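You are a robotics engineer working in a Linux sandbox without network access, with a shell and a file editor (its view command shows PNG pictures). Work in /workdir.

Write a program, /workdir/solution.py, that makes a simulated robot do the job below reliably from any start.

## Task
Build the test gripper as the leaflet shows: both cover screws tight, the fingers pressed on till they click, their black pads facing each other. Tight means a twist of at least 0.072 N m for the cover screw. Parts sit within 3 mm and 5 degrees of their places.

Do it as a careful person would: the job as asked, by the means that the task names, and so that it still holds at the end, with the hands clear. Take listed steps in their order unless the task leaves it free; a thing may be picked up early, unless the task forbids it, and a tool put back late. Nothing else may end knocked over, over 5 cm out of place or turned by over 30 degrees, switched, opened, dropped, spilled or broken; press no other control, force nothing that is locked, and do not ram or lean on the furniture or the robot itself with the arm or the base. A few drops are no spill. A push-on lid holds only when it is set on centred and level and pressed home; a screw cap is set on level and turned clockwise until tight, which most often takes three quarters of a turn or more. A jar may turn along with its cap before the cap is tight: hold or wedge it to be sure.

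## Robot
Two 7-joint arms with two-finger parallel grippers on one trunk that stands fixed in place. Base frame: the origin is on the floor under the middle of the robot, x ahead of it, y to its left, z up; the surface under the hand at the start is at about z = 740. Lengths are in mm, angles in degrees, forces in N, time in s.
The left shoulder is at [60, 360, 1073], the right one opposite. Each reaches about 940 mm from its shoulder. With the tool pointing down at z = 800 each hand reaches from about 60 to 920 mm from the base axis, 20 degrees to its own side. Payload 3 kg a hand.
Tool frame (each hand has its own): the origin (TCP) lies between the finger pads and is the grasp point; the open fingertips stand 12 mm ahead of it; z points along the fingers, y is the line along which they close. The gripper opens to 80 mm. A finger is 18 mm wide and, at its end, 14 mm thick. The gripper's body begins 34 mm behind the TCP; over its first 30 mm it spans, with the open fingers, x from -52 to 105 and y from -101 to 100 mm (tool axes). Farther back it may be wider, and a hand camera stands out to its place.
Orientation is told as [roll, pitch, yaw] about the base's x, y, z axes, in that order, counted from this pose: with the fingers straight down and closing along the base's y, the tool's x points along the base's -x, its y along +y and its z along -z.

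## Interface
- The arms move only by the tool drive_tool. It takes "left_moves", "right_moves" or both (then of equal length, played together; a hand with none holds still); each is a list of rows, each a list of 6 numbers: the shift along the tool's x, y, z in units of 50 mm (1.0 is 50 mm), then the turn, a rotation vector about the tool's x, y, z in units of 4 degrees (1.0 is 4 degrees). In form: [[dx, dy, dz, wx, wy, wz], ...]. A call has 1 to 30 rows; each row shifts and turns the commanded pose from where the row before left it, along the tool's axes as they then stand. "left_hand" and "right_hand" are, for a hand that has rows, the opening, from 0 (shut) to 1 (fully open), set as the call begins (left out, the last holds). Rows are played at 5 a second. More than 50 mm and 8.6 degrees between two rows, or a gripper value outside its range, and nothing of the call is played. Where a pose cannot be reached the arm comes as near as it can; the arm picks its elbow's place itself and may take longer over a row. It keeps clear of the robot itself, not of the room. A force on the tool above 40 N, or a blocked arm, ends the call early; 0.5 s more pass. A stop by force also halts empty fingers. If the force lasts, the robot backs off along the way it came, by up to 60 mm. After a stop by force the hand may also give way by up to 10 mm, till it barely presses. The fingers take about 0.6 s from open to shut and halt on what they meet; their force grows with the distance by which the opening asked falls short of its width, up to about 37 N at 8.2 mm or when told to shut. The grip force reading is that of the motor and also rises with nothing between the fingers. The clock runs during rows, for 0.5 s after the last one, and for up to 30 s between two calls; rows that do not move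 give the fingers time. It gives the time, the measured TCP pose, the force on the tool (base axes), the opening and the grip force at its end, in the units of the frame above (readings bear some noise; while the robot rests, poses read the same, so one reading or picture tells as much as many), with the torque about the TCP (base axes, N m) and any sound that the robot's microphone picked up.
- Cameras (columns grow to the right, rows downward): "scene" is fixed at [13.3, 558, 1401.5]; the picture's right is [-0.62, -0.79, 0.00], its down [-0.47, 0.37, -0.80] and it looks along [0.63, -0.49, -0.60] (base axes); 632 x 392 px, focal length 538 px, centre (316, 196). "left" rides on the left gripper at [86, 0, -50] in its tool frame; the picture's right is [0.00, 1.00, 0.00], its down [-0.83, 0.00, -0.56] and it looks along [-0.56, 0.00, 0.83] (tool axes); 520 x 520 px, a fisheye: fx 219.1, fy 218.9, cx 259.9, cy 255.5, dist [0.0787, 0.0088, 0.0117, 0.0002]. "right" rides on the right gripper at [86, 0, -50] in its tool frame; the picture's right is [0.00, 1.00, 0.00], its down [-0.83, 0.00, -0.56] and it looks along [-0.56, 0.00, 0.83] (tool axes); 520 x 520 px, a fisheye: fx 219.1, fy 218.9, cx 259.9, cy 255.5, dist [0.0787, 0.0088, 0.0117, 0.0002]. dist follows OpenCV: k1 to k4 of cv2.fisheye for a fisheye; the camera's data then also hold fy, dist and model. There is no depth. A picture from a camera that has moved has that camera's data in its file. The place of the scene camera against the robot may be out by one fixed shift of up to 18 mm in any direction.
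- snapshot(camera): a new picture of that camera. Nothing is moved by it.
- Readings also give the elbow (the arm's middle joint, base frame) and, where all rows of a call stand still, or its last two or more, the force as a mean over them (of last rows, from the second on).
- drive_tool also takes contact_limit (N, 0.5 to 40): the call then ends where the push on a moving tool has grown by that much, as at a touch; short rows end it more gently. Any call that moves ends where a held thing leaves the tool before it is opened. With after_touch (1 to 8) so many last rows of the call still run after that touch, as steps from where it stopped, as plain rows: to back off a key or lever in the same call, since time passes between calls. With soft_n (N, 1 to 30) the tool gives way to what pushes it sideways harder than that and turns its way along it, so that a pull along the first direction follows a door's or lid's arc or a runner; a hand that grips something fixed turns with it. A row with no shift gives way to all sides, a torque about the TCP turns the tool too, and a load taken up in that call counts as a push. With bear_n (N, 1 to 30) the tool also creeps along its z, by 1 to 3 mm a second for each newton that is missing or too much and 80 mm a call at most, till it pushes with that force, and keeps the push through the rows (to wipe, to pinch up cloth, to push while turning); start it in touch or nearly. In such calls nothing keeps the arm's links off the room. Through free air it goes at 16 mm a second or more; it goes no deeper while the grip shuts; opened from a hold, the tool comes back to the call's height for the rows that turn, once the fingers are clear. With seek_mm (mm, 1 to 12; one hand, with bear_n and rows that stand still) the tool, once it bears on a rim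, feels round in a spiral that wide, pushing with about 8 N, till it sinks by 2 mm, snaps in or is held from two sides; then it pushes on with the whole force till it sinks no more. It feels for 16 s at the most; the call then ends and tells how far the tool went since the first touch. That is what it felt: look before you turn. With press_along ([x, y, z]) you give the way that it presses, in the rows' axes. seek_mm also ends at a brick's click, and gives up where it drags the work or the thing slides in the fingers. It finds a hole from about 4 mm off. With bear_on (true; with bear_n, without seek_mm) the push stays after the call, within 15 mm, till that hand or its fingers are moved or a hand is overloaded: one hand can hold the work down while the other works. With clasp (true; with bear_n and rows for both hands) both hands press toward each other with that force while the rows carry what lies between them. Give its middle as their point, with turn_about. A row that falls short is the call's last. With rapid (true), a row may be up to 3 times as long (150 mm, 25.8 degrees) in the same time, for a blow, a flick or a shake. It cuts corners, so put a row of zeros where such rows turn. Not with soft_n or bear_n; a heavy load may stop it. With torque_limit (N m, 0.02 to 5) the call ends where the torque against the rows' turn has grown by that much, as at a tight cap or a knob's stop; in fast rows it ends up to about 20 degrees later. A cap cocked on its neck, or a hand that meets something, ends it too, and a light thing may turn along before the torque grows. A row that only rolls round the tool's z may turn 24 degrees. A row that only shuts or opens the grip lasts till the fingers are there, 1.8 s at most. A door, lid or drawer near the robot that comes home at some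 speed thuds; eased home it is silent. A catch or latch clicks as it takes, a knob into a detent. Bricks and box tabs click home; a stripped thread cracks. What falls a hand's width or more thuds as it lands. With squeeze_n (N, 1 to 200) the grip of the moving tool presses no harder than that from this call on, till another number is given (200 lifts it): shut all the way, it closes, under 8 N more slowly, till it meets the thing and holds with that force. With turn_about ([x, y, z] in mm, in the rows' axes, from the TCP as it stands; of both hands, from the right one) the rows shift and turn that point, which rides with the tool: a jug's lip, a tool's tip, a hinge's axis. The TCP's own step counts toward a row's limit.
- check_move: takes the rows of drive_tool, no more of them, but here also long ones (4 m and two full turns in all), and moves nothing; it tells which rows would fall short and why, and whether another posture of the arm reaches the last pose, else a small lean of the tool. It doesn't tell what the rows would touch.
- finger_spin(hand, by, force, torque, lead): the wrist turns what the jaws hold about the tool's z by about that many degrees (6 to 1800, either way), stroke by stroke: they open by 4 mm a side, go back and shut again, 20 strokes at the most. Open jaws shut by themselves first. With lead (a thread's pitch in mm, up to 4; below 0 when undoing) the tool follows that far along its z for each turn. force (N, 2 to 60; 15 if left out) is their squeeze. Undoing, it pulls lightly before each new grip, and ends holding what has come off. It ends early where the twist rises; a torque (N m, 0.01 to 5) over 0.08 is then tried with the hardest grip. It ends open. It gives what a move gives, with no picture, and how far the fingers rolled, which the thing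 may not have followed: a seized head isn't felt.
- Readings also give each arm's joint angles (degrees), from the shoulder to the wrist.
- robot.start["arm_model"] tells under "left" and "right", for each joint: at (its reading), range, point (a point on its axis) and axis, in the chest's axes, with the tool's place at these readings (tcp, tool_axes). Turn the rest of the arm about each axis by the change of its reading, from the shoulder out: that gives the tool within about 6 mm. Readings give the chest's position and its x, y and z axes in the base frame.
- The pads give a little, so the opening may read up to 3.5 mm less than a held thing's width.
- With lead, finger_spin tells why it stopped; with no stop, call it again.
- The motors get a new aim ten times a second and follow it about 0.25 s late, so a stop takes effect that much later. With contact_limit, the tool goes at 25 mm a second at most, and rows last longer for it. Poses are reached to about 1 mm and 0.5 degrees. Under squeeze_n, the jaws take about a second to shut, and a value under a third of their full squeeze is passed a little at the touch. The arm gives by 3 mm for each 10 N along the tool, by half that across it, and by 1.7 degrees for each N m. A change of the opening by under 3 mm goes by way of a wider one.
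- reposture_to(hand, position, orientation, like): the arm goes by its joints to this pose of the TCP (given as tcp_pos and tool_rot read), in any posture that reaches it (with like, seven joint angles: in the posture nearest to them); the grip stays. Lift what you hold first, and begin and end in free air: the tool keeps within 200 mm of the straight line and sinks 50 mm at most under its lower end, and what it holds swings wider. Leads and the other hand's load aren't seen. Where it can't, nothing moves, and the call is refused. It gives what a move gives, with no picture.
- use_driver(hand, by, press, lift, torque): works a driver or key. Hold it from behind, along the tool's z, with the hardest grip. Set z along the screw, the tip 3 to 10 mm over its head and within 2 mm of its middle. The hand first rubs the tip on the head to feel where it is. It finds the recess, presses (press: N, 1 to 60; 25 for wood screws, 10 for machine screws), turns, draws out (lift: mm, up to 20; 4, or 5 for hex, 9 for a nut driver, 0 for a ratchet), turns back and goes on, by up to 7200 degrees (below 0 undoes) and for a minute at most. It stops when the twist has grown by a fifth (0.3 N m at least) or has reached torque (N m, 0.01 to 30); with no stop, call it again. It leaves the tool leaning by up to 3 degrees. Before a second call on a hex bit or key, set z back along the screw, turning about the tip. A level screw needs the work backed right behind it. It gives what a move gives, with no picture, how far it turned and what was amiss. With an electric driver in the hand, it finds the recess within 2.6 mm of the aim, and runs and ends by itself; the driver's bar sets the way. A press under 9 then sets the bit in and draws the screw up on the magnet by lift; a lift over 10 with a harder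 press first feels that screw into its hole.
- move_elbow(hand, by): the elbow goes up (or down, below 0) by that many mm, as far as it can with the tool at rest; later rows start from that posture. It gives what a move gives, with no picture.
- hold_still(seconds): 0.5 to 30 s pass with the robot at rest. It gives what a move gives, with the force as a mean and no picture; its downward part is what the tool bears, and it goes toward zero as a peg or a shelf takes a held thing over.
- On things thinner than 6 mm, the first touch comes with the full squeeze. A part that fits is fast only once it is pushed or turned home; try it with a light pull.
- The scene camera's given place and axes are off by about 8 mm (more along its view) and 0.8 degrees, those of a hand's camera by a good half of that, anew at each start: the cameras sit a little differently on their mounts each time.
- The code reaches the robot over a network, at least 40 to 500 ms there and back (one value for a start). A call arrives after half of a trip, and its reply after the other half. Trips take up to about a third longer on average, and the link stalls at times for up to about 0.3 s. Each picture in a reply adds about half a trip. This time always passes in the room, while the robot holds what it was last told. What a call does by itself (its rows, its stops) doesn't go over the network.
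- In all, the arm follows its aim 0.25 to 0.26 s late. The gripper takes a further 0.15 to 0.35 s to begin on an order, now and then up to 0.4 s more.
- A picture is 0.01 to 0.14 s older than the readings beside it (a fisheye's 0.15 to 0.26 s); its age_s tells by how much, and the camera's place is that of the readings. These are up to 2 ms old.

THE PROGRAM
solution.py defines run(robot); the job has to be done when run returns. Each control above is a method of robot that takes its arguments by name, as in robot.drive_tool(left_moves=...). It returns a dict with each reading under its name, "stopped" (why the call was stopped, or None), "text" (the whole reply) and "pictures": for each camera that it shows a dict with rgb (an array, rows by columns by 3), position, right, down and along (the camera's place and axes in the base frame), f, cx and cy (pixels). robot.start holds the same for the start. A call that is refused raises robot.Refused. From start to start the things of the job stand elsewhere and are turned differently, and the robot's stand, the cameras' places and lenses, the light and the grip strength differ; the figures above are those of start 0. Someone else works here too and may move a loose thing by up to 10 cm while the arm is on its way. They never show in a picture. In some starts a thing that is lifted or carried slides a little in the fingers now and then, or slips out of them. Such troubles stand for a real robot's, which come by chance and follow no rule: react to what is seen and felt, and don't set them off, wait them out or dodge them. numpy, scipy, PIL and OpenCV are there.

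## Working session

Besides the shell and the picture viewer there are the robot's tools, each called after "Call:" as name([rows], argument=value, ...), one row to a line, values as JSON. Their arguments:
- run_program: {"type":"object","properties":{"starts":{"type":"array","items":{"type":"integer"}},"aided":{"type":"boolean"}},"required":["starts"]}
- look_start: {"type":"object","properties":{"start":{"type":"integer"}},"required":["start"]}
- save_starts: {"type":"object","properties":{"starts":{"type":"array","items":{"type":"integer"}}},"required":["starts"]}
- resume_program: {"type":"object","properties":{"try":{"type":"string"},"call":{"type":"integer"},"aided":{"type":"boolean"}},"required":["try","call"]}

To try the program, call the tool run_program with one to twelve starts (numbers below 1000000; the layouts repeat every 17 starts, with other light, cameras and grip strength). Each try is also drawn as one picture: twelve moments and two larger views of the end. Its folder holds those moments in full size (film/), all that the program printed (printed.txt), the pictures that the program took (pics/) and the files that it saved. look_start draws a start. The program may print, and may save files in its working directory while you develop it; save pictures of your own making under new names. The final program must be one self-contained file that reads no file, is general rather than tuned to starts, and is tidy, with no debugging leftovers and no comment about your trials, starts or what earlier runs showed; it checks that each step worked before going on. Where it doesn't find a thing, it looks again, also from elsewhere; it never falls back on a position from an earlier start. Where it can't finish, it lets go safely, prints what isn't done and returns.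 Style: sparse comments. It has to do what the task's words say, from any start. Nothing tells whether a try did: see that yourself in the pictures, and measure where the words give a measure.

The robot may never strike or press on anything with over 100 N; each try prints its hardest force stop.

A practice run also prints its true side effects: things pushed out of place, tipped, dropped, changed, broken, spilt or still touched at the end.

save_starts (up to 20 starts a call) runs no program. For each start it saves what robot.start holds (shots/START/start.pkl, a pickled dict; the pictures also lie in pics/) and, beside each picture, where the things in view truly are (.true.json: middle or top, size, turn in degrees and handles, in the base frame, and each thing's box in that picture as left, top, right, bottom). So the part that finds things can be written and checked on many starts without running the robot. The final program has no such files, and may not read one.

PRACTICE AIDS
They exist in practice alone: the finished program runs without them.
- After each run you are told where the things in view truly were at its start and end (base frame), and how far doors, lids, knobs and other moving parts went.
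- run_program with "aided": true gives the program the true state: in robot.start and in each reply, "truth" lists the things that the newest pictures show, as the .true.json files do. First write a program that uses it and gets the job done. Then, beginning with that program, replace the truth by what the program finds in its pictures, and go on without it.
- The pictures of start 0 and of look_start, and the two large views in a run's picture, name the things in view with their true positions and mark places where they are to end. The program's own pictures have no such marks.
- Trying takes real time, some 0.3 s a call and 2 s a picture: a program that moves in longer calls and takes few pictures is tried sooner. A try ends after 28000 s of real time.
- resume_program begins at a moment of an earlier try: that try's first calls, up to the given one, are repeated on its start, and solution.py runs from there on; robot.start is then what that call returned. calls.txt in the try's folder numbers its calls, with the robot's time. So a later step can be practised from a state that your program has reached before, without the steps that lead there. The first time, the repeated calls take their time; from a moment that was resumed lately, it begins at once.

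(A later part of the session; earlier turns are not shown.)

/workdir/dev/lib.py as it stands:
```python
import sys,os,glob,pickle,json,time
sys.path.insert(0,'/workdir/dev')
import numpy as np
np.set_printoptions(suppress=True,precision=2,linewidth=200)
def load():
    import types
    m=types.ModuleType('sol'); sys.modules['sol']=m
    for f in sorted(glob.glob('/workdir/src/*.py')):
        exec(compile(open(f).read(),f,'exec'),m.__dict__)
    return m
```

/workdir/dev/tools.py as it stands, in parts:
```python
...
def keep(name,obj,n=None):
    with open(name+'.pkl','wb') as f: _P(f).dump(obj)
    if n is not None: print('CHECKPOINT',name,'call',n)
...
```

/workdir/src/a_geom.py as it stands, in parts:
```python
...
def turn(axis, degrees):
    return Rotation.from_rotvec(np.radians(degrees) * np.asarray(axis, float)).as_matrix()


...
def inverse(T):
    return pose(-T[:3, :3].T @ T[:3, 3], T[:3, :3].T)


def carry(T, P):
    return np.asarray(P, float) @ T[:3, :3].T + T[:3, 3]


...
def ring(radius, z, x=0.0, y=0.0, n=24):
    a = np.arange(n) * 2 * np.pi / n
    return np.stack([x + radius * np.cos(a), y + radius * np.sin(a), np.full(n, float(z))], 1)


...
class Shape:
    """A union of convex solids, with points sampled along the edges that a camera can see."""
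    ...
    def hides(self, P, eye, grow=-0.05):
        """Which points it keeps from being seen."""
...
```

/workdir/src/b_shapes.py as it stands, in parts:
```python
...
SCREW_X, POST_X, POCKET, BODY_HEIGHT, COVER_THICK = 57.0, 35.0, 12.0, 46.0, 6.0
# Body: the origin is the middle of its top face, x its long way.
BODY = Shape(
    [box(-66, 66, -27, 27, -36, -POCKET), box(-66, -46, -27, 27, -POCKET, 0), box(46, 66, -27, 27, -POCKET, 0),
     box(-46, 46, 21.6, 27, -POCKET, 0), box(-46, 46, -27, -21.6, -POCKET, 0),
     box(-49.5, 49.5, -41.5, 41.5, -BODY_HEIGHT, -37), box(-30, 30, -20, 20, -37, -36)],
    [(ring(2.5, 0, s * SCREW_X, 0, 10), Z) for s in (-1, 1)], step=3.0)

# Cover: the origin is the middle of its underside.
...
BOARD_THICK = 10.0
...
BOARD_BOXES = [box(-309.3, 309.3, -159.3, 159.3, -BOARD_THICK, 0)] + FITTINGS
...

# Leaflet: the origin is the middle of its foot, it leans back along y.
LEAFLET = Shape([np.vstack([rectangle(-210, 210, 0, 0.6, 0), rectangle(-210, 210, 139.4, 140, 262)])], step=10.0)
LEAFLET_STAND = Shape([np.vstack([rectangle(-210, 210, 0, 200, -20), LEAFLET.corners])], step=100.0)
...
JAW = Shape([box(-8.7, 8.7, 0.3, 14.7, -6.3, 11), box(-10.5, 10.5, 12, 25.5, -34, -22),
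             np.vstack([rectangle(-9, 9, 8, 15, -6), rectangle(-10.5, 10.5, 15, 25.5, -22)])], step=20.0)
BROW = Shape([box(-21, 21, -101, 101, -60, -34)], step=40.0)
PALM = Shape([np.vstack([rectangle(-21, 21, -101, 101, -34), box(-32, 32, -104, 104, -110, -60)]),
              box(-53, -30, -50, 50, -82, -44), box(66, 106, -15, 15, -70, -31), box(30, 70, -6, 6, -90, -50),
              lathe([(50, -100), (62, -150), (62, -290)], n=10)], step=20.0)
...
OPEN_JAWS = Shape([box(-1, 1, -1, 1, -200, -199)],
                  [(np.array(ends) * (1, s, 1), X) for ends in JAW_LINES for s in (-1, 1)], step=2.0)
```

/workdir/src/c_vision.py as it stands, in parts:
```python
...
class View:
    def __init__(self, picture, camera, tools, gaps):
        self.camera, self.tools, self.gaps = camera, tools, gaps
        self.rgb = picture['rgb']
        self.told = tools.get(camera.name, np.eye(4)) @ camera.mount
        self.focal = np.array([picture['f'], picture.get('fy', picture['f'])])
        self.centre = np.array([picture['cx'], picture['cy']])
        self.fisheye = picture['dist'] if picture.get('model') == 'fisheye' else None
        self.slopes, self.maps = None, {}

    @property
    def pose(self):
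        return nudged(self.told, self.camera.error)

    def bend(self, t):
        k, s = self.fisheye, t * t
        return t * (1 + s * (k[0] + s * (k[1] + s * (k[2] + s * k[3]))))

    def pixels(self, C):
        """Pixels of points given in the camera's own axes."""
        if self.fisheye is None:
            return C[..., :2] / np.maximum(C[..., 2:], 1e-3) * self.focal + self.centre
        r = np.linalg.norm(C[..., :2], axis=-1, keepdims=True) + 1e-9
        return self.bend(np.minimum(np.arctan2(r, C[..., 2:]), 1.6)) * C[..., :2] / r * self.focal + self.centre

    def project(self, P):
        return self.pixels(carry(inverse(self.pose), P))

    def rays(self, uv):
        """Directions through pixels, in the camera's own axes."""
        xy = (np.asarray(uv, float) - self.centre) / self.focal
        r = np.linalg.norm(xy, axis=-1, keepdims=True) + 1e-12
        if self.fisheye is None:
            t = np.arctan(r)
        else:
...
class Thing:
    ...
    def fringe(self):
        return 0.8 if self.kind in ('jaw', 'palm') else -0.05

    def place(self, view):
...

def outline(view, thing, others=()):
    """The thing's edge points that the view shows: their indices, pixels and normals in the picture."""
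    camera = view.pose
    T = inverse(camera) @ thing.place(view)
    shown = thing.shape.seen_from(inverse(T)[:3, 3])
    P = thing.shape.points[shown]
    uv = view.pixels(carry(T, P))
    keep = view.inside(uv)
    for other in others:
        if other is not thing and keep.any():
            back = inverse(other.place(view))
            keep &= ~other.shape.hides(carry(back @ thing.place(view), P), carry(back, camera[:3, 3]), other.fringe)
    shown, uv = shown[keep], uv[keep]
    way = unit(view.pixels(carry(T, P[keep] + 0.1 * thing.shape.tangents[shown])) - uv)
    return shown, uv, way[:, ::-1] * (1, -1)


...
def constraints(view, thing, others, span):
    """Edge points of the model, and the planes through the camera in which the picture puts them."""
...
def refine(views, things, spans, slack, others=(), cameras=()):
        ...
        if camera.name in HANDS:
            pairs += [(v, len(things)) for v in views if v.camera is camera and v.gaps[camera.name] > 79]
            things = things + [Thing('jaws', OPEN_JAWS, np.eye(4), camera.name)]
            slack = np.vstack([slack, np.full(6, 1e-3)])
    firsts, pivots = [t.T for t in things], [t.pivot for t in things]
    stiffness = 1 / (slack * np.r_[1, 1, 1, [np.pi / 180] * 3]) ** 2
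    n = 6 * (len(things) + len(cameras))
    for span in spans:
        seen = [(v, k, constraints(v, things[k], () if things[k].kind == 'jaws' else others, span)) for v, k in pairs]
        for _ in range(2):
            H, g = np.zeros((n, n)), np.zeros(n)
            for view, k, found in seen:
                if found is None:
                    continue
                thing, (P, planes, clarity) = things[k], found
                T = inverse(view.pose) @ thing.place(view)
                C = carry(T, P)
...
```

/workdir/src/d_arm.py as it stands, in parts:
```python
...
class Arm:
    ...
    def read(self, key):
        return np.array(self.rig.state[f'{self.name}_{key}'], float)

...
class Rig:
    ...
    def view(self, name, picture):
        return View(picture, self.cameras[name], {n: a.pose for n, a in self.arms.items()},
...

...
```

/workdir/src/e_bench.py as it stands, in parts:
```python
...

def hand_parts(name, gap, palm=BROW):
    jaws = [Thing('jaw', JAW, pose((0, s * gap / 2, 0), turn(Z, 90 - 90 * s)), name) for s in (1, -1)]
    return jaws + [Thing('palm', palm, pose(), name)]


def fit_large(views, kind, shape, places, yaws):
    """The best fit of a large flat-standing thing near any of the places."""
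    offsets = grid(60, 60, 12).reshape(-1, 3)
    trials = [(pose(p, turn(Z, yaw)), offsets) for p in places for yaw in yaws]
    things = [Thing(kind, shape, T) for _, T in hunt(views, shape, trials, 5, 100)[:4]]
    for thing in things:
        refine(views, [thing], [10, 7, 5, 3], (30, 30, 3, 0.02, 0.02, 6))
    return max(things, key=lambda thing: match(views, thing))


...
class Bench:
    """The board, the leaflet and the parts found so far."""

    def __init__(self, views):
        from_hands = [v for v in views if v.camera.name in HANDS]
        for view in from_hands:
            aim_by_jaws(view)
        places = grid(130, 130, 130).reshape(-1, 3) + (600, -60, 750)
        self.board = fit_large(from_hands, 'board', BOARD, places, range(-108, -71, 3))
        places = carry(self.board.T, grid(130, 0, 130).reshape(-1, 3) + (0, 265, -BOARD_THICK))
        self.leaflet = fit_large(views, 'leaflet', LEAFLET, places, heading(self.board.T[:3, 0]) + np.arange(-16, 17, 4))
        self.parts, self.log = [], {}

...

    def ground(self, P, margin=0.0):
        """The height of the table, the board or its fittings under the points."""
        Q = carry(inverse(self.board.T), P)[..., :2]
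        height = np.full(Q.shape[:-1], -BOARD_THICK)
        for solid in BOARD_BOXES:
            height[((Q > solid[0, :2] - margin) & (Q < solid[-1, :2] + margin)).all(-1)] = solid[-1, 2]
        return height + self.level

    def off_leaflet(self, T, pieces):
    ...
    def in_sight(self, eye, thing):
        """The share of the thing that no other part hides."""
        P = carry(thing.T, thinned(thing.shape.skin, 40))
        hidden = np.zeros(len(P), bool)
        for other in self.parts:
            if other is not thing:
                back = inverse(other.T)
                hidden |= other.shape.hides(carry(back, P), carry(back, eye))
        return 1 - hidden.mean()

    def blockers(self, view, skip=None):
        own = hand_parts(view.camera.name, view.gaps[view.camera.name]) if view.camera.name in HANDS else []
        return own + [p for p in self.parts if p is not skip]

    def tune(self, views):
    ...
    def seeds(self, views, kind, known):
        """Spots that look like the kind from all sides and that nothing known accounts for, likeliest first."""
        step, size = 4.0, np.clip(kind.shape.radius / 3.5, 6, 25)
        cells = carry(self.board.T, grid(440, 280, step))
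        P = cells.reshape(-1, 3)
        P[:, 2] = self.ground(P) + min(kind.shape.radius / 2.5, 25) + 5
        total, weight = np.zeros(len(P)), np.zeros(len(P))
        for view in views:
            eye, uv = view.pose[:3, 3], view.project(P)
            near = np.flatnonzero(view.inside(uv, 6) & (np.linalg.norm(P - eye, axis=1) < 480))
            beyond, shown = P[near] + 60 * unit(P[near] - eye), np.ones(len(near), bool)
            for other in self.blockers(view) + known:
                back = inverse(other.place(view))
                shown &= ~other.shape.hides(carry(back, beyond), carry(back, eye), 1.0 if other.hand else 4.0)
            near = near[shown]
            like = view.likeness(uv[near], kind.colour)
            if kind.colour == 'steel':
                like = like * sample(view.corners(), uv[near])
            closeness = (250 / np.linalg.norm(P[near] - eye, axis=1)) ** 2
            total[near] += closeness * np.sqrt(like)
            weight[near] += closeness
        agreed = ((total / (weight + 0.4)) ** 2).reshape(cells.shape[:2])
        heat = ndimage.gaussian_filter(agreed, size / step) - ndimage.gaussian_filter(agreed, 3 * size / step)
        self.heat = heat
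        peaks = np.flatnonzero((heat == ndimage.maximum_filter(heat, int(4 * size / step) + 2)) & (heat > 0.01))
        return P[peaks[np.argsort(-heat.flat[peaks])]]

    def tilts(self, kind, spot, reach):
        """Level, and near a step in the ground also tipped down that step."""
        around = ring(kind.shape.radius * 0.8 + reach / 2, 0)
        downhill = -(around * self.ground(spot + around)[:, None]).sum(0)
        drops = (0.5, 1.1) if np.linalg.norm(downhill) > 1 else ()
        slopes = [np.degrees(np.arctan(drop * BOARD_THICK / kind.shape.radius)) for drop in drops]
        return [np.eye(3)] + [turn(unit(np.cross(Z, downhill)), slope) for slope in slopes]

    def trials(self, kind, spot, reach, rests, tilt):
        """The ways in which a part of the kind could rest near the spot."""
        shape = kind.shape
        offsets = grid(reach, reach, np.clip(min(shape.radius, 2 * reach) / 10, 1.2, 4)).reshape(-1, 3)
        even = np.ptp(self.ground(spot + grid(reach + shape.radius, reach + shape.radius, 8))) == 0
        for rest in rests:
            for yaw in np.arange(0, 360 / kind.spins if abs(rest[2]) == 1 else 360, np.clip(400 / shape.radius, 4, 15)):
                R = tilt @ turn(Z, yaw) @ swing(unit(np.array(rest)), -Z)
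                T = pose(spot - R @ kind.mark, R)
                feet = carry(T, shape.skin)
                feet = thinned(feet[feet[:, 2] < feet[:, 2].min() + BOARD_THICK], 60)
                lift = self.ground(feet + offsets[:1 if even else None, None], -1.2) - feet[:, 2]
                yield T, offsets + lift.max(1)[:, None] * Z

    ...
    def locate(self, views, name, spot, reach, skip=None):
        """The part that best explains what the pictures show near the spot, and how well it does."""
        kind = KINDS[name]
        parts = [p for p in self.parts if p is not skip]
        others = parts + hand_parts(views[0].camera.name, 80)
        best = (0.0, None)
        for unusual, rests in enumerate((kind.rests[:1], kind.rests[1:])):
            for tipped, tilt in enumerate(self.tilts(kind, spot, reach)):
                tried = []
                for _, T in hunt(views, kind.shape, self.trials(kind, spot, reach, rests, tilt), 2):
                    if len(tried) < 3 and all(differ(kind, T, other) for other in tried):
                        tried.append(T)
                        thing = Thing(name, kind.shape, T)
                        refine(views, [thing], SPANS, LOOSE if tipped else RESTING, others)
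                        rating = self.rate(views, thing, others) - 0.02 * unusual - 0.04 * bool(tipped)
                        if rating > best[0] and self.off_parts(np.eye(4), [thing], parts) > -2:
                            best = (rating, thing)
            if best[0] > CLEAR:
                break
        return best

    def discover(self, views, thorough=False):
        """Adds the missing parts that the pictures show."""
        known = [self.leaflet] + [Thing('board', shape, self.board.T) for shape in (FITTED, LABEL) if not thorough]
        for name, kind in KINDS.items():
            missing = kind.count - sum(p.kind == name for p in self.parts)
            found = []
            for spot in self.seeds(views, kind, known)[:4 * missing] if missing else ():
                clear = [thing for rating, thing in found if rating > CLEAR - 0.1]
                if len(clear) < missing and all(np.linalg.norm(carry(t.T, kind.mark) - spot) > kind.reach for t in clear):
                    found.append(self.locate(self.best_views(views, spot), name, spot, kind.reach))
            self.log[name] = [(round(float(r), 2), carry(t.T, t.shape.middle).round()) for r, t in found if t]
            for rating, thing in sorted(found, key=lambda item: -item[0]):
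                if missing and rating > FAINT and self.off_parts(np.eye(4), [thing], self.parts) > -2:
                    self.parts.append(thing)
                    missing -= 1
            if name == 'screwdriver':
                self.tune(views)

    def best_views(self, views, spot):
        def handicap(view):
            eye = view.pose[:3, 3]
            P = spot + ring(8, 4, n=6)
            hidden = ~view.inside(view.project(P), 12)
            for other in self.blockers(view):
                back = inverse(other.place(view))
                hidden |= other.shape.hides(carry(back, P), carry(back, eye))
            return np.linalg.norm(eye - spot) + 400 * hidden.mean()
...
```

```bash
cd /workdir && python3 - <<'E'
def sub(path, old, new, n=1):
    s=open(path).read(); assert old in s,(path,old); open(path,'w').write(s.replace(old,new) if n==0 else s.replace(old,new,n))
V='src/c_vision.py'
sub(V,"""        self.slopes, self.maps = None, {}
""","""        self.hands = [p for name in HANDS for p in hand_parts(name, gaps[name], BROW if name == camera.name else PALM)]
        self.slopes, self.maps = None, {}
""")
sub(V,"""        return 0.8 if self.kind in ('jaw', 'palm') else -0.05
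""","""        return {'jaw': 0.8, 'palm': 0.8, 'board': -1.0}.get(self.kind, -0.3)
""")
sub(V,"""def outline(view, thing, others=()):""","""def hand_parts(name, gap, palm=PALM):
    jaws = [Thing('jaw', JAW, pose((0, s * gap / 2, 0), turn(Z, 90 - 90 * s)), name) for s in (1, -1)]
    return jaws + [Thing('palm', palm, pose(), name)]


def outline(view, thing, others=()):""")
sub(V,"""    for other in others:
        if other is not thing and keep.any():""","""    for other in [] if thing.shape is OPEN_JAWS else view.hands + list(others):
        if other is not thing and keep.any():""")
sub(V,"constraints(v, things[k], () if things[k].kind == 'jaws' else others, span)","constraints(v, things[k], others, span)")
B='src/e_bench.py'
s=open(B).read()
a=s.index('def hand_parts'); b=s.index('def fit_large'); s=s[:a]+s[b:]
open(B,'w').write(s)
sub(B,"self.parts, self.log = [], {}","self.parts, self.built, self.ruled_out = [], [], []")
sub(B,'''    """The board, the leaflet and the parts found so far."""''','''    """The board, the leaflet and the parts found so far; built lists those that make up the work, the body first."""''')
sub(B,"        self.heat = heat\n","")
sub(B,"            self.log[name] = [(round(float(r), 2), carry(t.T, t.shape.middle).round()) for r, t in found if t]\n","")
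sub(B,'''    def ground(self, P, margin=0.0):
        """The height of the table, the board or its fittings under the points."""
        Q = carry(inverse(self.board.T), P)[..., :2]
        height = np.full(Q.shape[:-1], -BOARD_THICK)
        for solid in BOARD_BOXES:
            height[((Q > solid[0, :2] - margin) & (Q < solid[-1, :2] + margin)).all(-1)] = solid[-1, 2]
        return height + self.level
''','''    @property
    def scenery(self):
        return self.parts + [self.board]

    def loose(self, name):
        return [p for p in self.parts if p.kind == name and p not in self.built]

    def ground(self, P, margin=0.0, work=False):
        """The height of the table, the board or its fittings under the points, or of the work on them."""
        height = np.full(P.shape[:-1], self.level - BOARD_THICK)
        for thing in [self.board] + [p for p in self.built if work and p.kind in TERRACES]:
            Q = carry(inverse(thing.T), P)[..., :2]
            for solid in TERRACES[thing.kind]:
                over = ((Q > solid[0, :2] - margin) & (Q < solid[-1, :2] + margin)).all(-1)
                height[over] = np.maximum(height[over], solid[-1, 2] + thing.T[2, 3])
        return height
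''')
sub(B,"""        for other in self.parts:
            if other is not thing:
                back = inverse(other.T)
                hidden |= other.shape.hides(carry(back, P), carry(back, eye))
        return 1 - hidden.mean()

    def blockers(self, view, skip=None):
        own = hand_parts(view.camera.name, view.gaps[view.camera.name]) if view.camera.name in HANDS else []
        return own + [p for p in self.parts if p is not skip]
""","""        for other in self.scenery:
            if other is not thing:
                back = inverse(other.T)
                hidden |= other.shape.hides(carry(back, P), carry(back, eye), other.fringe)
        return 1 - hidden.mean()
""")
sub(B,"for other in self.blockers(view) + known:","for other in view.hands + self.parts + known:")
sub(B,"for other in self.blockers(view):","for other in view.hands + self.scenery:")
sub(B,"self.ground(spot + around)[:, None]","self.ground(spot + around, work=True)[:, None]")
sub(B,"reach + shape.radius, 8))) == 0","reach + shape.radius, 8), work=True)) == 0")
sub(B,"-1.2) - feet[:, 2]","-1.2, work=True) - feet[:, 2]")
sub(B,"        others = parts + hand_parts(views[0].camera.name, 80)\n","        others = parts + [self.board]\n")
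S='src/b_shapes.py'
sub(S,"""BODY = Shape(
    [box(-66, 66, -27, 27, -36, -POCKET), box(-66, -46, -27, 27, -POCKET, 0), box(46, 66, -27, 27, -POCKET, 0),
     box(-46, 46, 21.6, 27, -POCKET, 0), box(-46, 46, -27, -21.6, -POCKET, 0),
     box(-49.5, 49.5, -41.5, 41.5, -BODY_HEIGHT, -37), box(-30, 30, -20, 20, -37, -36)],
    [(ring(2.5, 0, s * SCREW_X, 0, 10), Z) for s in (-1, 1)], step=3.0)
""","""BODY_BOXES = [box(-66, 66, -27, 27, -36, -POCKET), box(-66, -46, -27, 27, -POCKET, 0), box(46, 66, -27, 27, -POCKET, 0),
              box(-46, 46, 21.6, 27, -POCKET, 0), box(-46, 46, -27, -21.6, -POCKET, 0),
              box(-49.5, 49.5, -41.5, 41.5, -BODY_HEIGHT, -37), box(-30, 30, -20, 20, -37, -36)]
BODY = Shape(BODY_BOXES, [(ring(2.5, 0, s * SCREW_X, 0, 10), Z) for s in (-1, 1)], step=3.0)
""")
sub(S,"""
# Leaflet:""","""TERRACES = {'board': BOARD_BOXES, 'body': BODY_BOXES, 'cover': [box(-66, 66, -27, 27, 0, COVER_THICK)]}

# Leaflet:""")
E
sed -i "s/,' '.join(k\[:3\].*$/)/" dev/t_find.py && tail -5 dev/t_find.py
cat >> dev/tools.py <<'E'
_data=data
def data(i):
    d=_data(i)
    for v in d['start']+d['survey']+[v for c in d['close'] for v in c[2]]:
        v.hands=[p for n in HANDS for p in hand_parts(n,v.gaps[n],BROW if n==v.camera.name else PALM)]
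    return d
E
(python3 dev/t_find.py 0 1 2 3 4 5 6 7 8 > /tmp/f1.txt 2>&1 &  python3 dev/t_find.py 9 10 11 12 13 14 15 16 > /tmp/f2.txt 2>&1; wait); cat /tmp/f1.txt /tmp/f2.txt
```

```text
    print('== %d'%i,'board',(b.board.T[:3,3]-bt['centre']-[0,0,1]).round(1),'n',len(b.parts),'t %.1f %.1f'%(t1-t0,time.time()-t1))
    for p in b.parts:
        e,dy,tilt,tt=compare(p,d['truth'])
        if np.linalg.norm(e)>3.5 or (abs(dy)>6 and tt<45) or (abs(tilt-tt)>6 and p.kind!='screwdriver'): print('    ',p.kind,carry(p.T,p.shape.middle).round(),'err',e.round(1),'dyaw %.0f tilt %.0f true %s'%(dy,tilt,tt))
    keep(f'/tmp/bench{i}',(b,[v.camera.error for v in d['start']],[v.camera.grey for v in d['start']]))
== 0 board [-0.3 -0.3 -0.4] n 10 t 1.3 16.1
== 1 board [-0.  -0.3 -0.5] n 10 t 1.3 12.3
     screwdriver [ 477. -298.  760.] err [-2.  1. -5.] dyaw -1 tilt 85 true 0
     screw [429. 166. 756.] err [-258.6  253.4   -3.5] dyaw 0 tilt 101 true 0
== 2 board [ 0.  -0.1 -0.6] n 10 t 1.3 16.1
     screwdriver [ 476. -326.  760.] err [-1.8  0.4 -5.1] dyaw -1 tilt 85 true 0
== 3 board [-0.2 -0.1 -0.5] n 10 t 1.5 10.2
     screwdriver [ 455. -274.  760.] err [-1.8  0.3 -4.7] dyaw -1 tilt 85 true 0
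== 4 board [-0.5 -0.2 -0.5] n 10 t 1.5 9.7
     screwdriver [ 635. -283.  760.] err [-1.5  1.1 -4.7] dyaw -1 tilt 85 true 0
== 5 board [-0.1 -0.4 -0.3] n 10 t 1.5 11.7
     screw [ 384. -538.  743.] err [-361.7 -395.8   -5.9] dyaw 0 tilt 81 true 0
== 6 board [-0.4 -0.7 -0.6] n 10 t 1.7 8.9
== 7 board [-0.3 -0.1 -0.4] n 10 t 1.5 10.7
== 8 board [-0.3  0.1 -0.5] n 10 t 1.6 10.4
== 9 board [-0.1 -0.7 -0.2] n 10 t 1.4 12.7
== 10 board [-0.3  0.1 -0.5] n 10 t 1.4 10.1
== 11 board [-0.5 -0.1 -0.4] n 10 t 1.5 13.2
     screw [ 754. -112.  758.] err [-2.7 -0.3 -0.7] dyaw 0 tilt 180 true 0
== 12 board [-0.1 -0.3 -0.4] n 10 t 1.3 19.0
== 13 board [-0.  -0.7 -0.5] n 10 t 1.4 14.3
     screwdriver [ 416. -194.  760.] err [-1.6  0.7 -4.9] dyaw -1 tilt 85 true 0
== 14 board [ 0.3 -0.2 -0.5] n 10 t 1.5 11.3
== 15 board [-0.2 -0.4 -0.4] n 10 t 1.5 12.2
     screwdriver [ 612. -211.  760.] err [-1.8  0.2 -4.7] dyaw -2 tilt 85 true 0
== 16 board [-0.4 -0.3 -0.5] n 10 t 1.4 10.6
```

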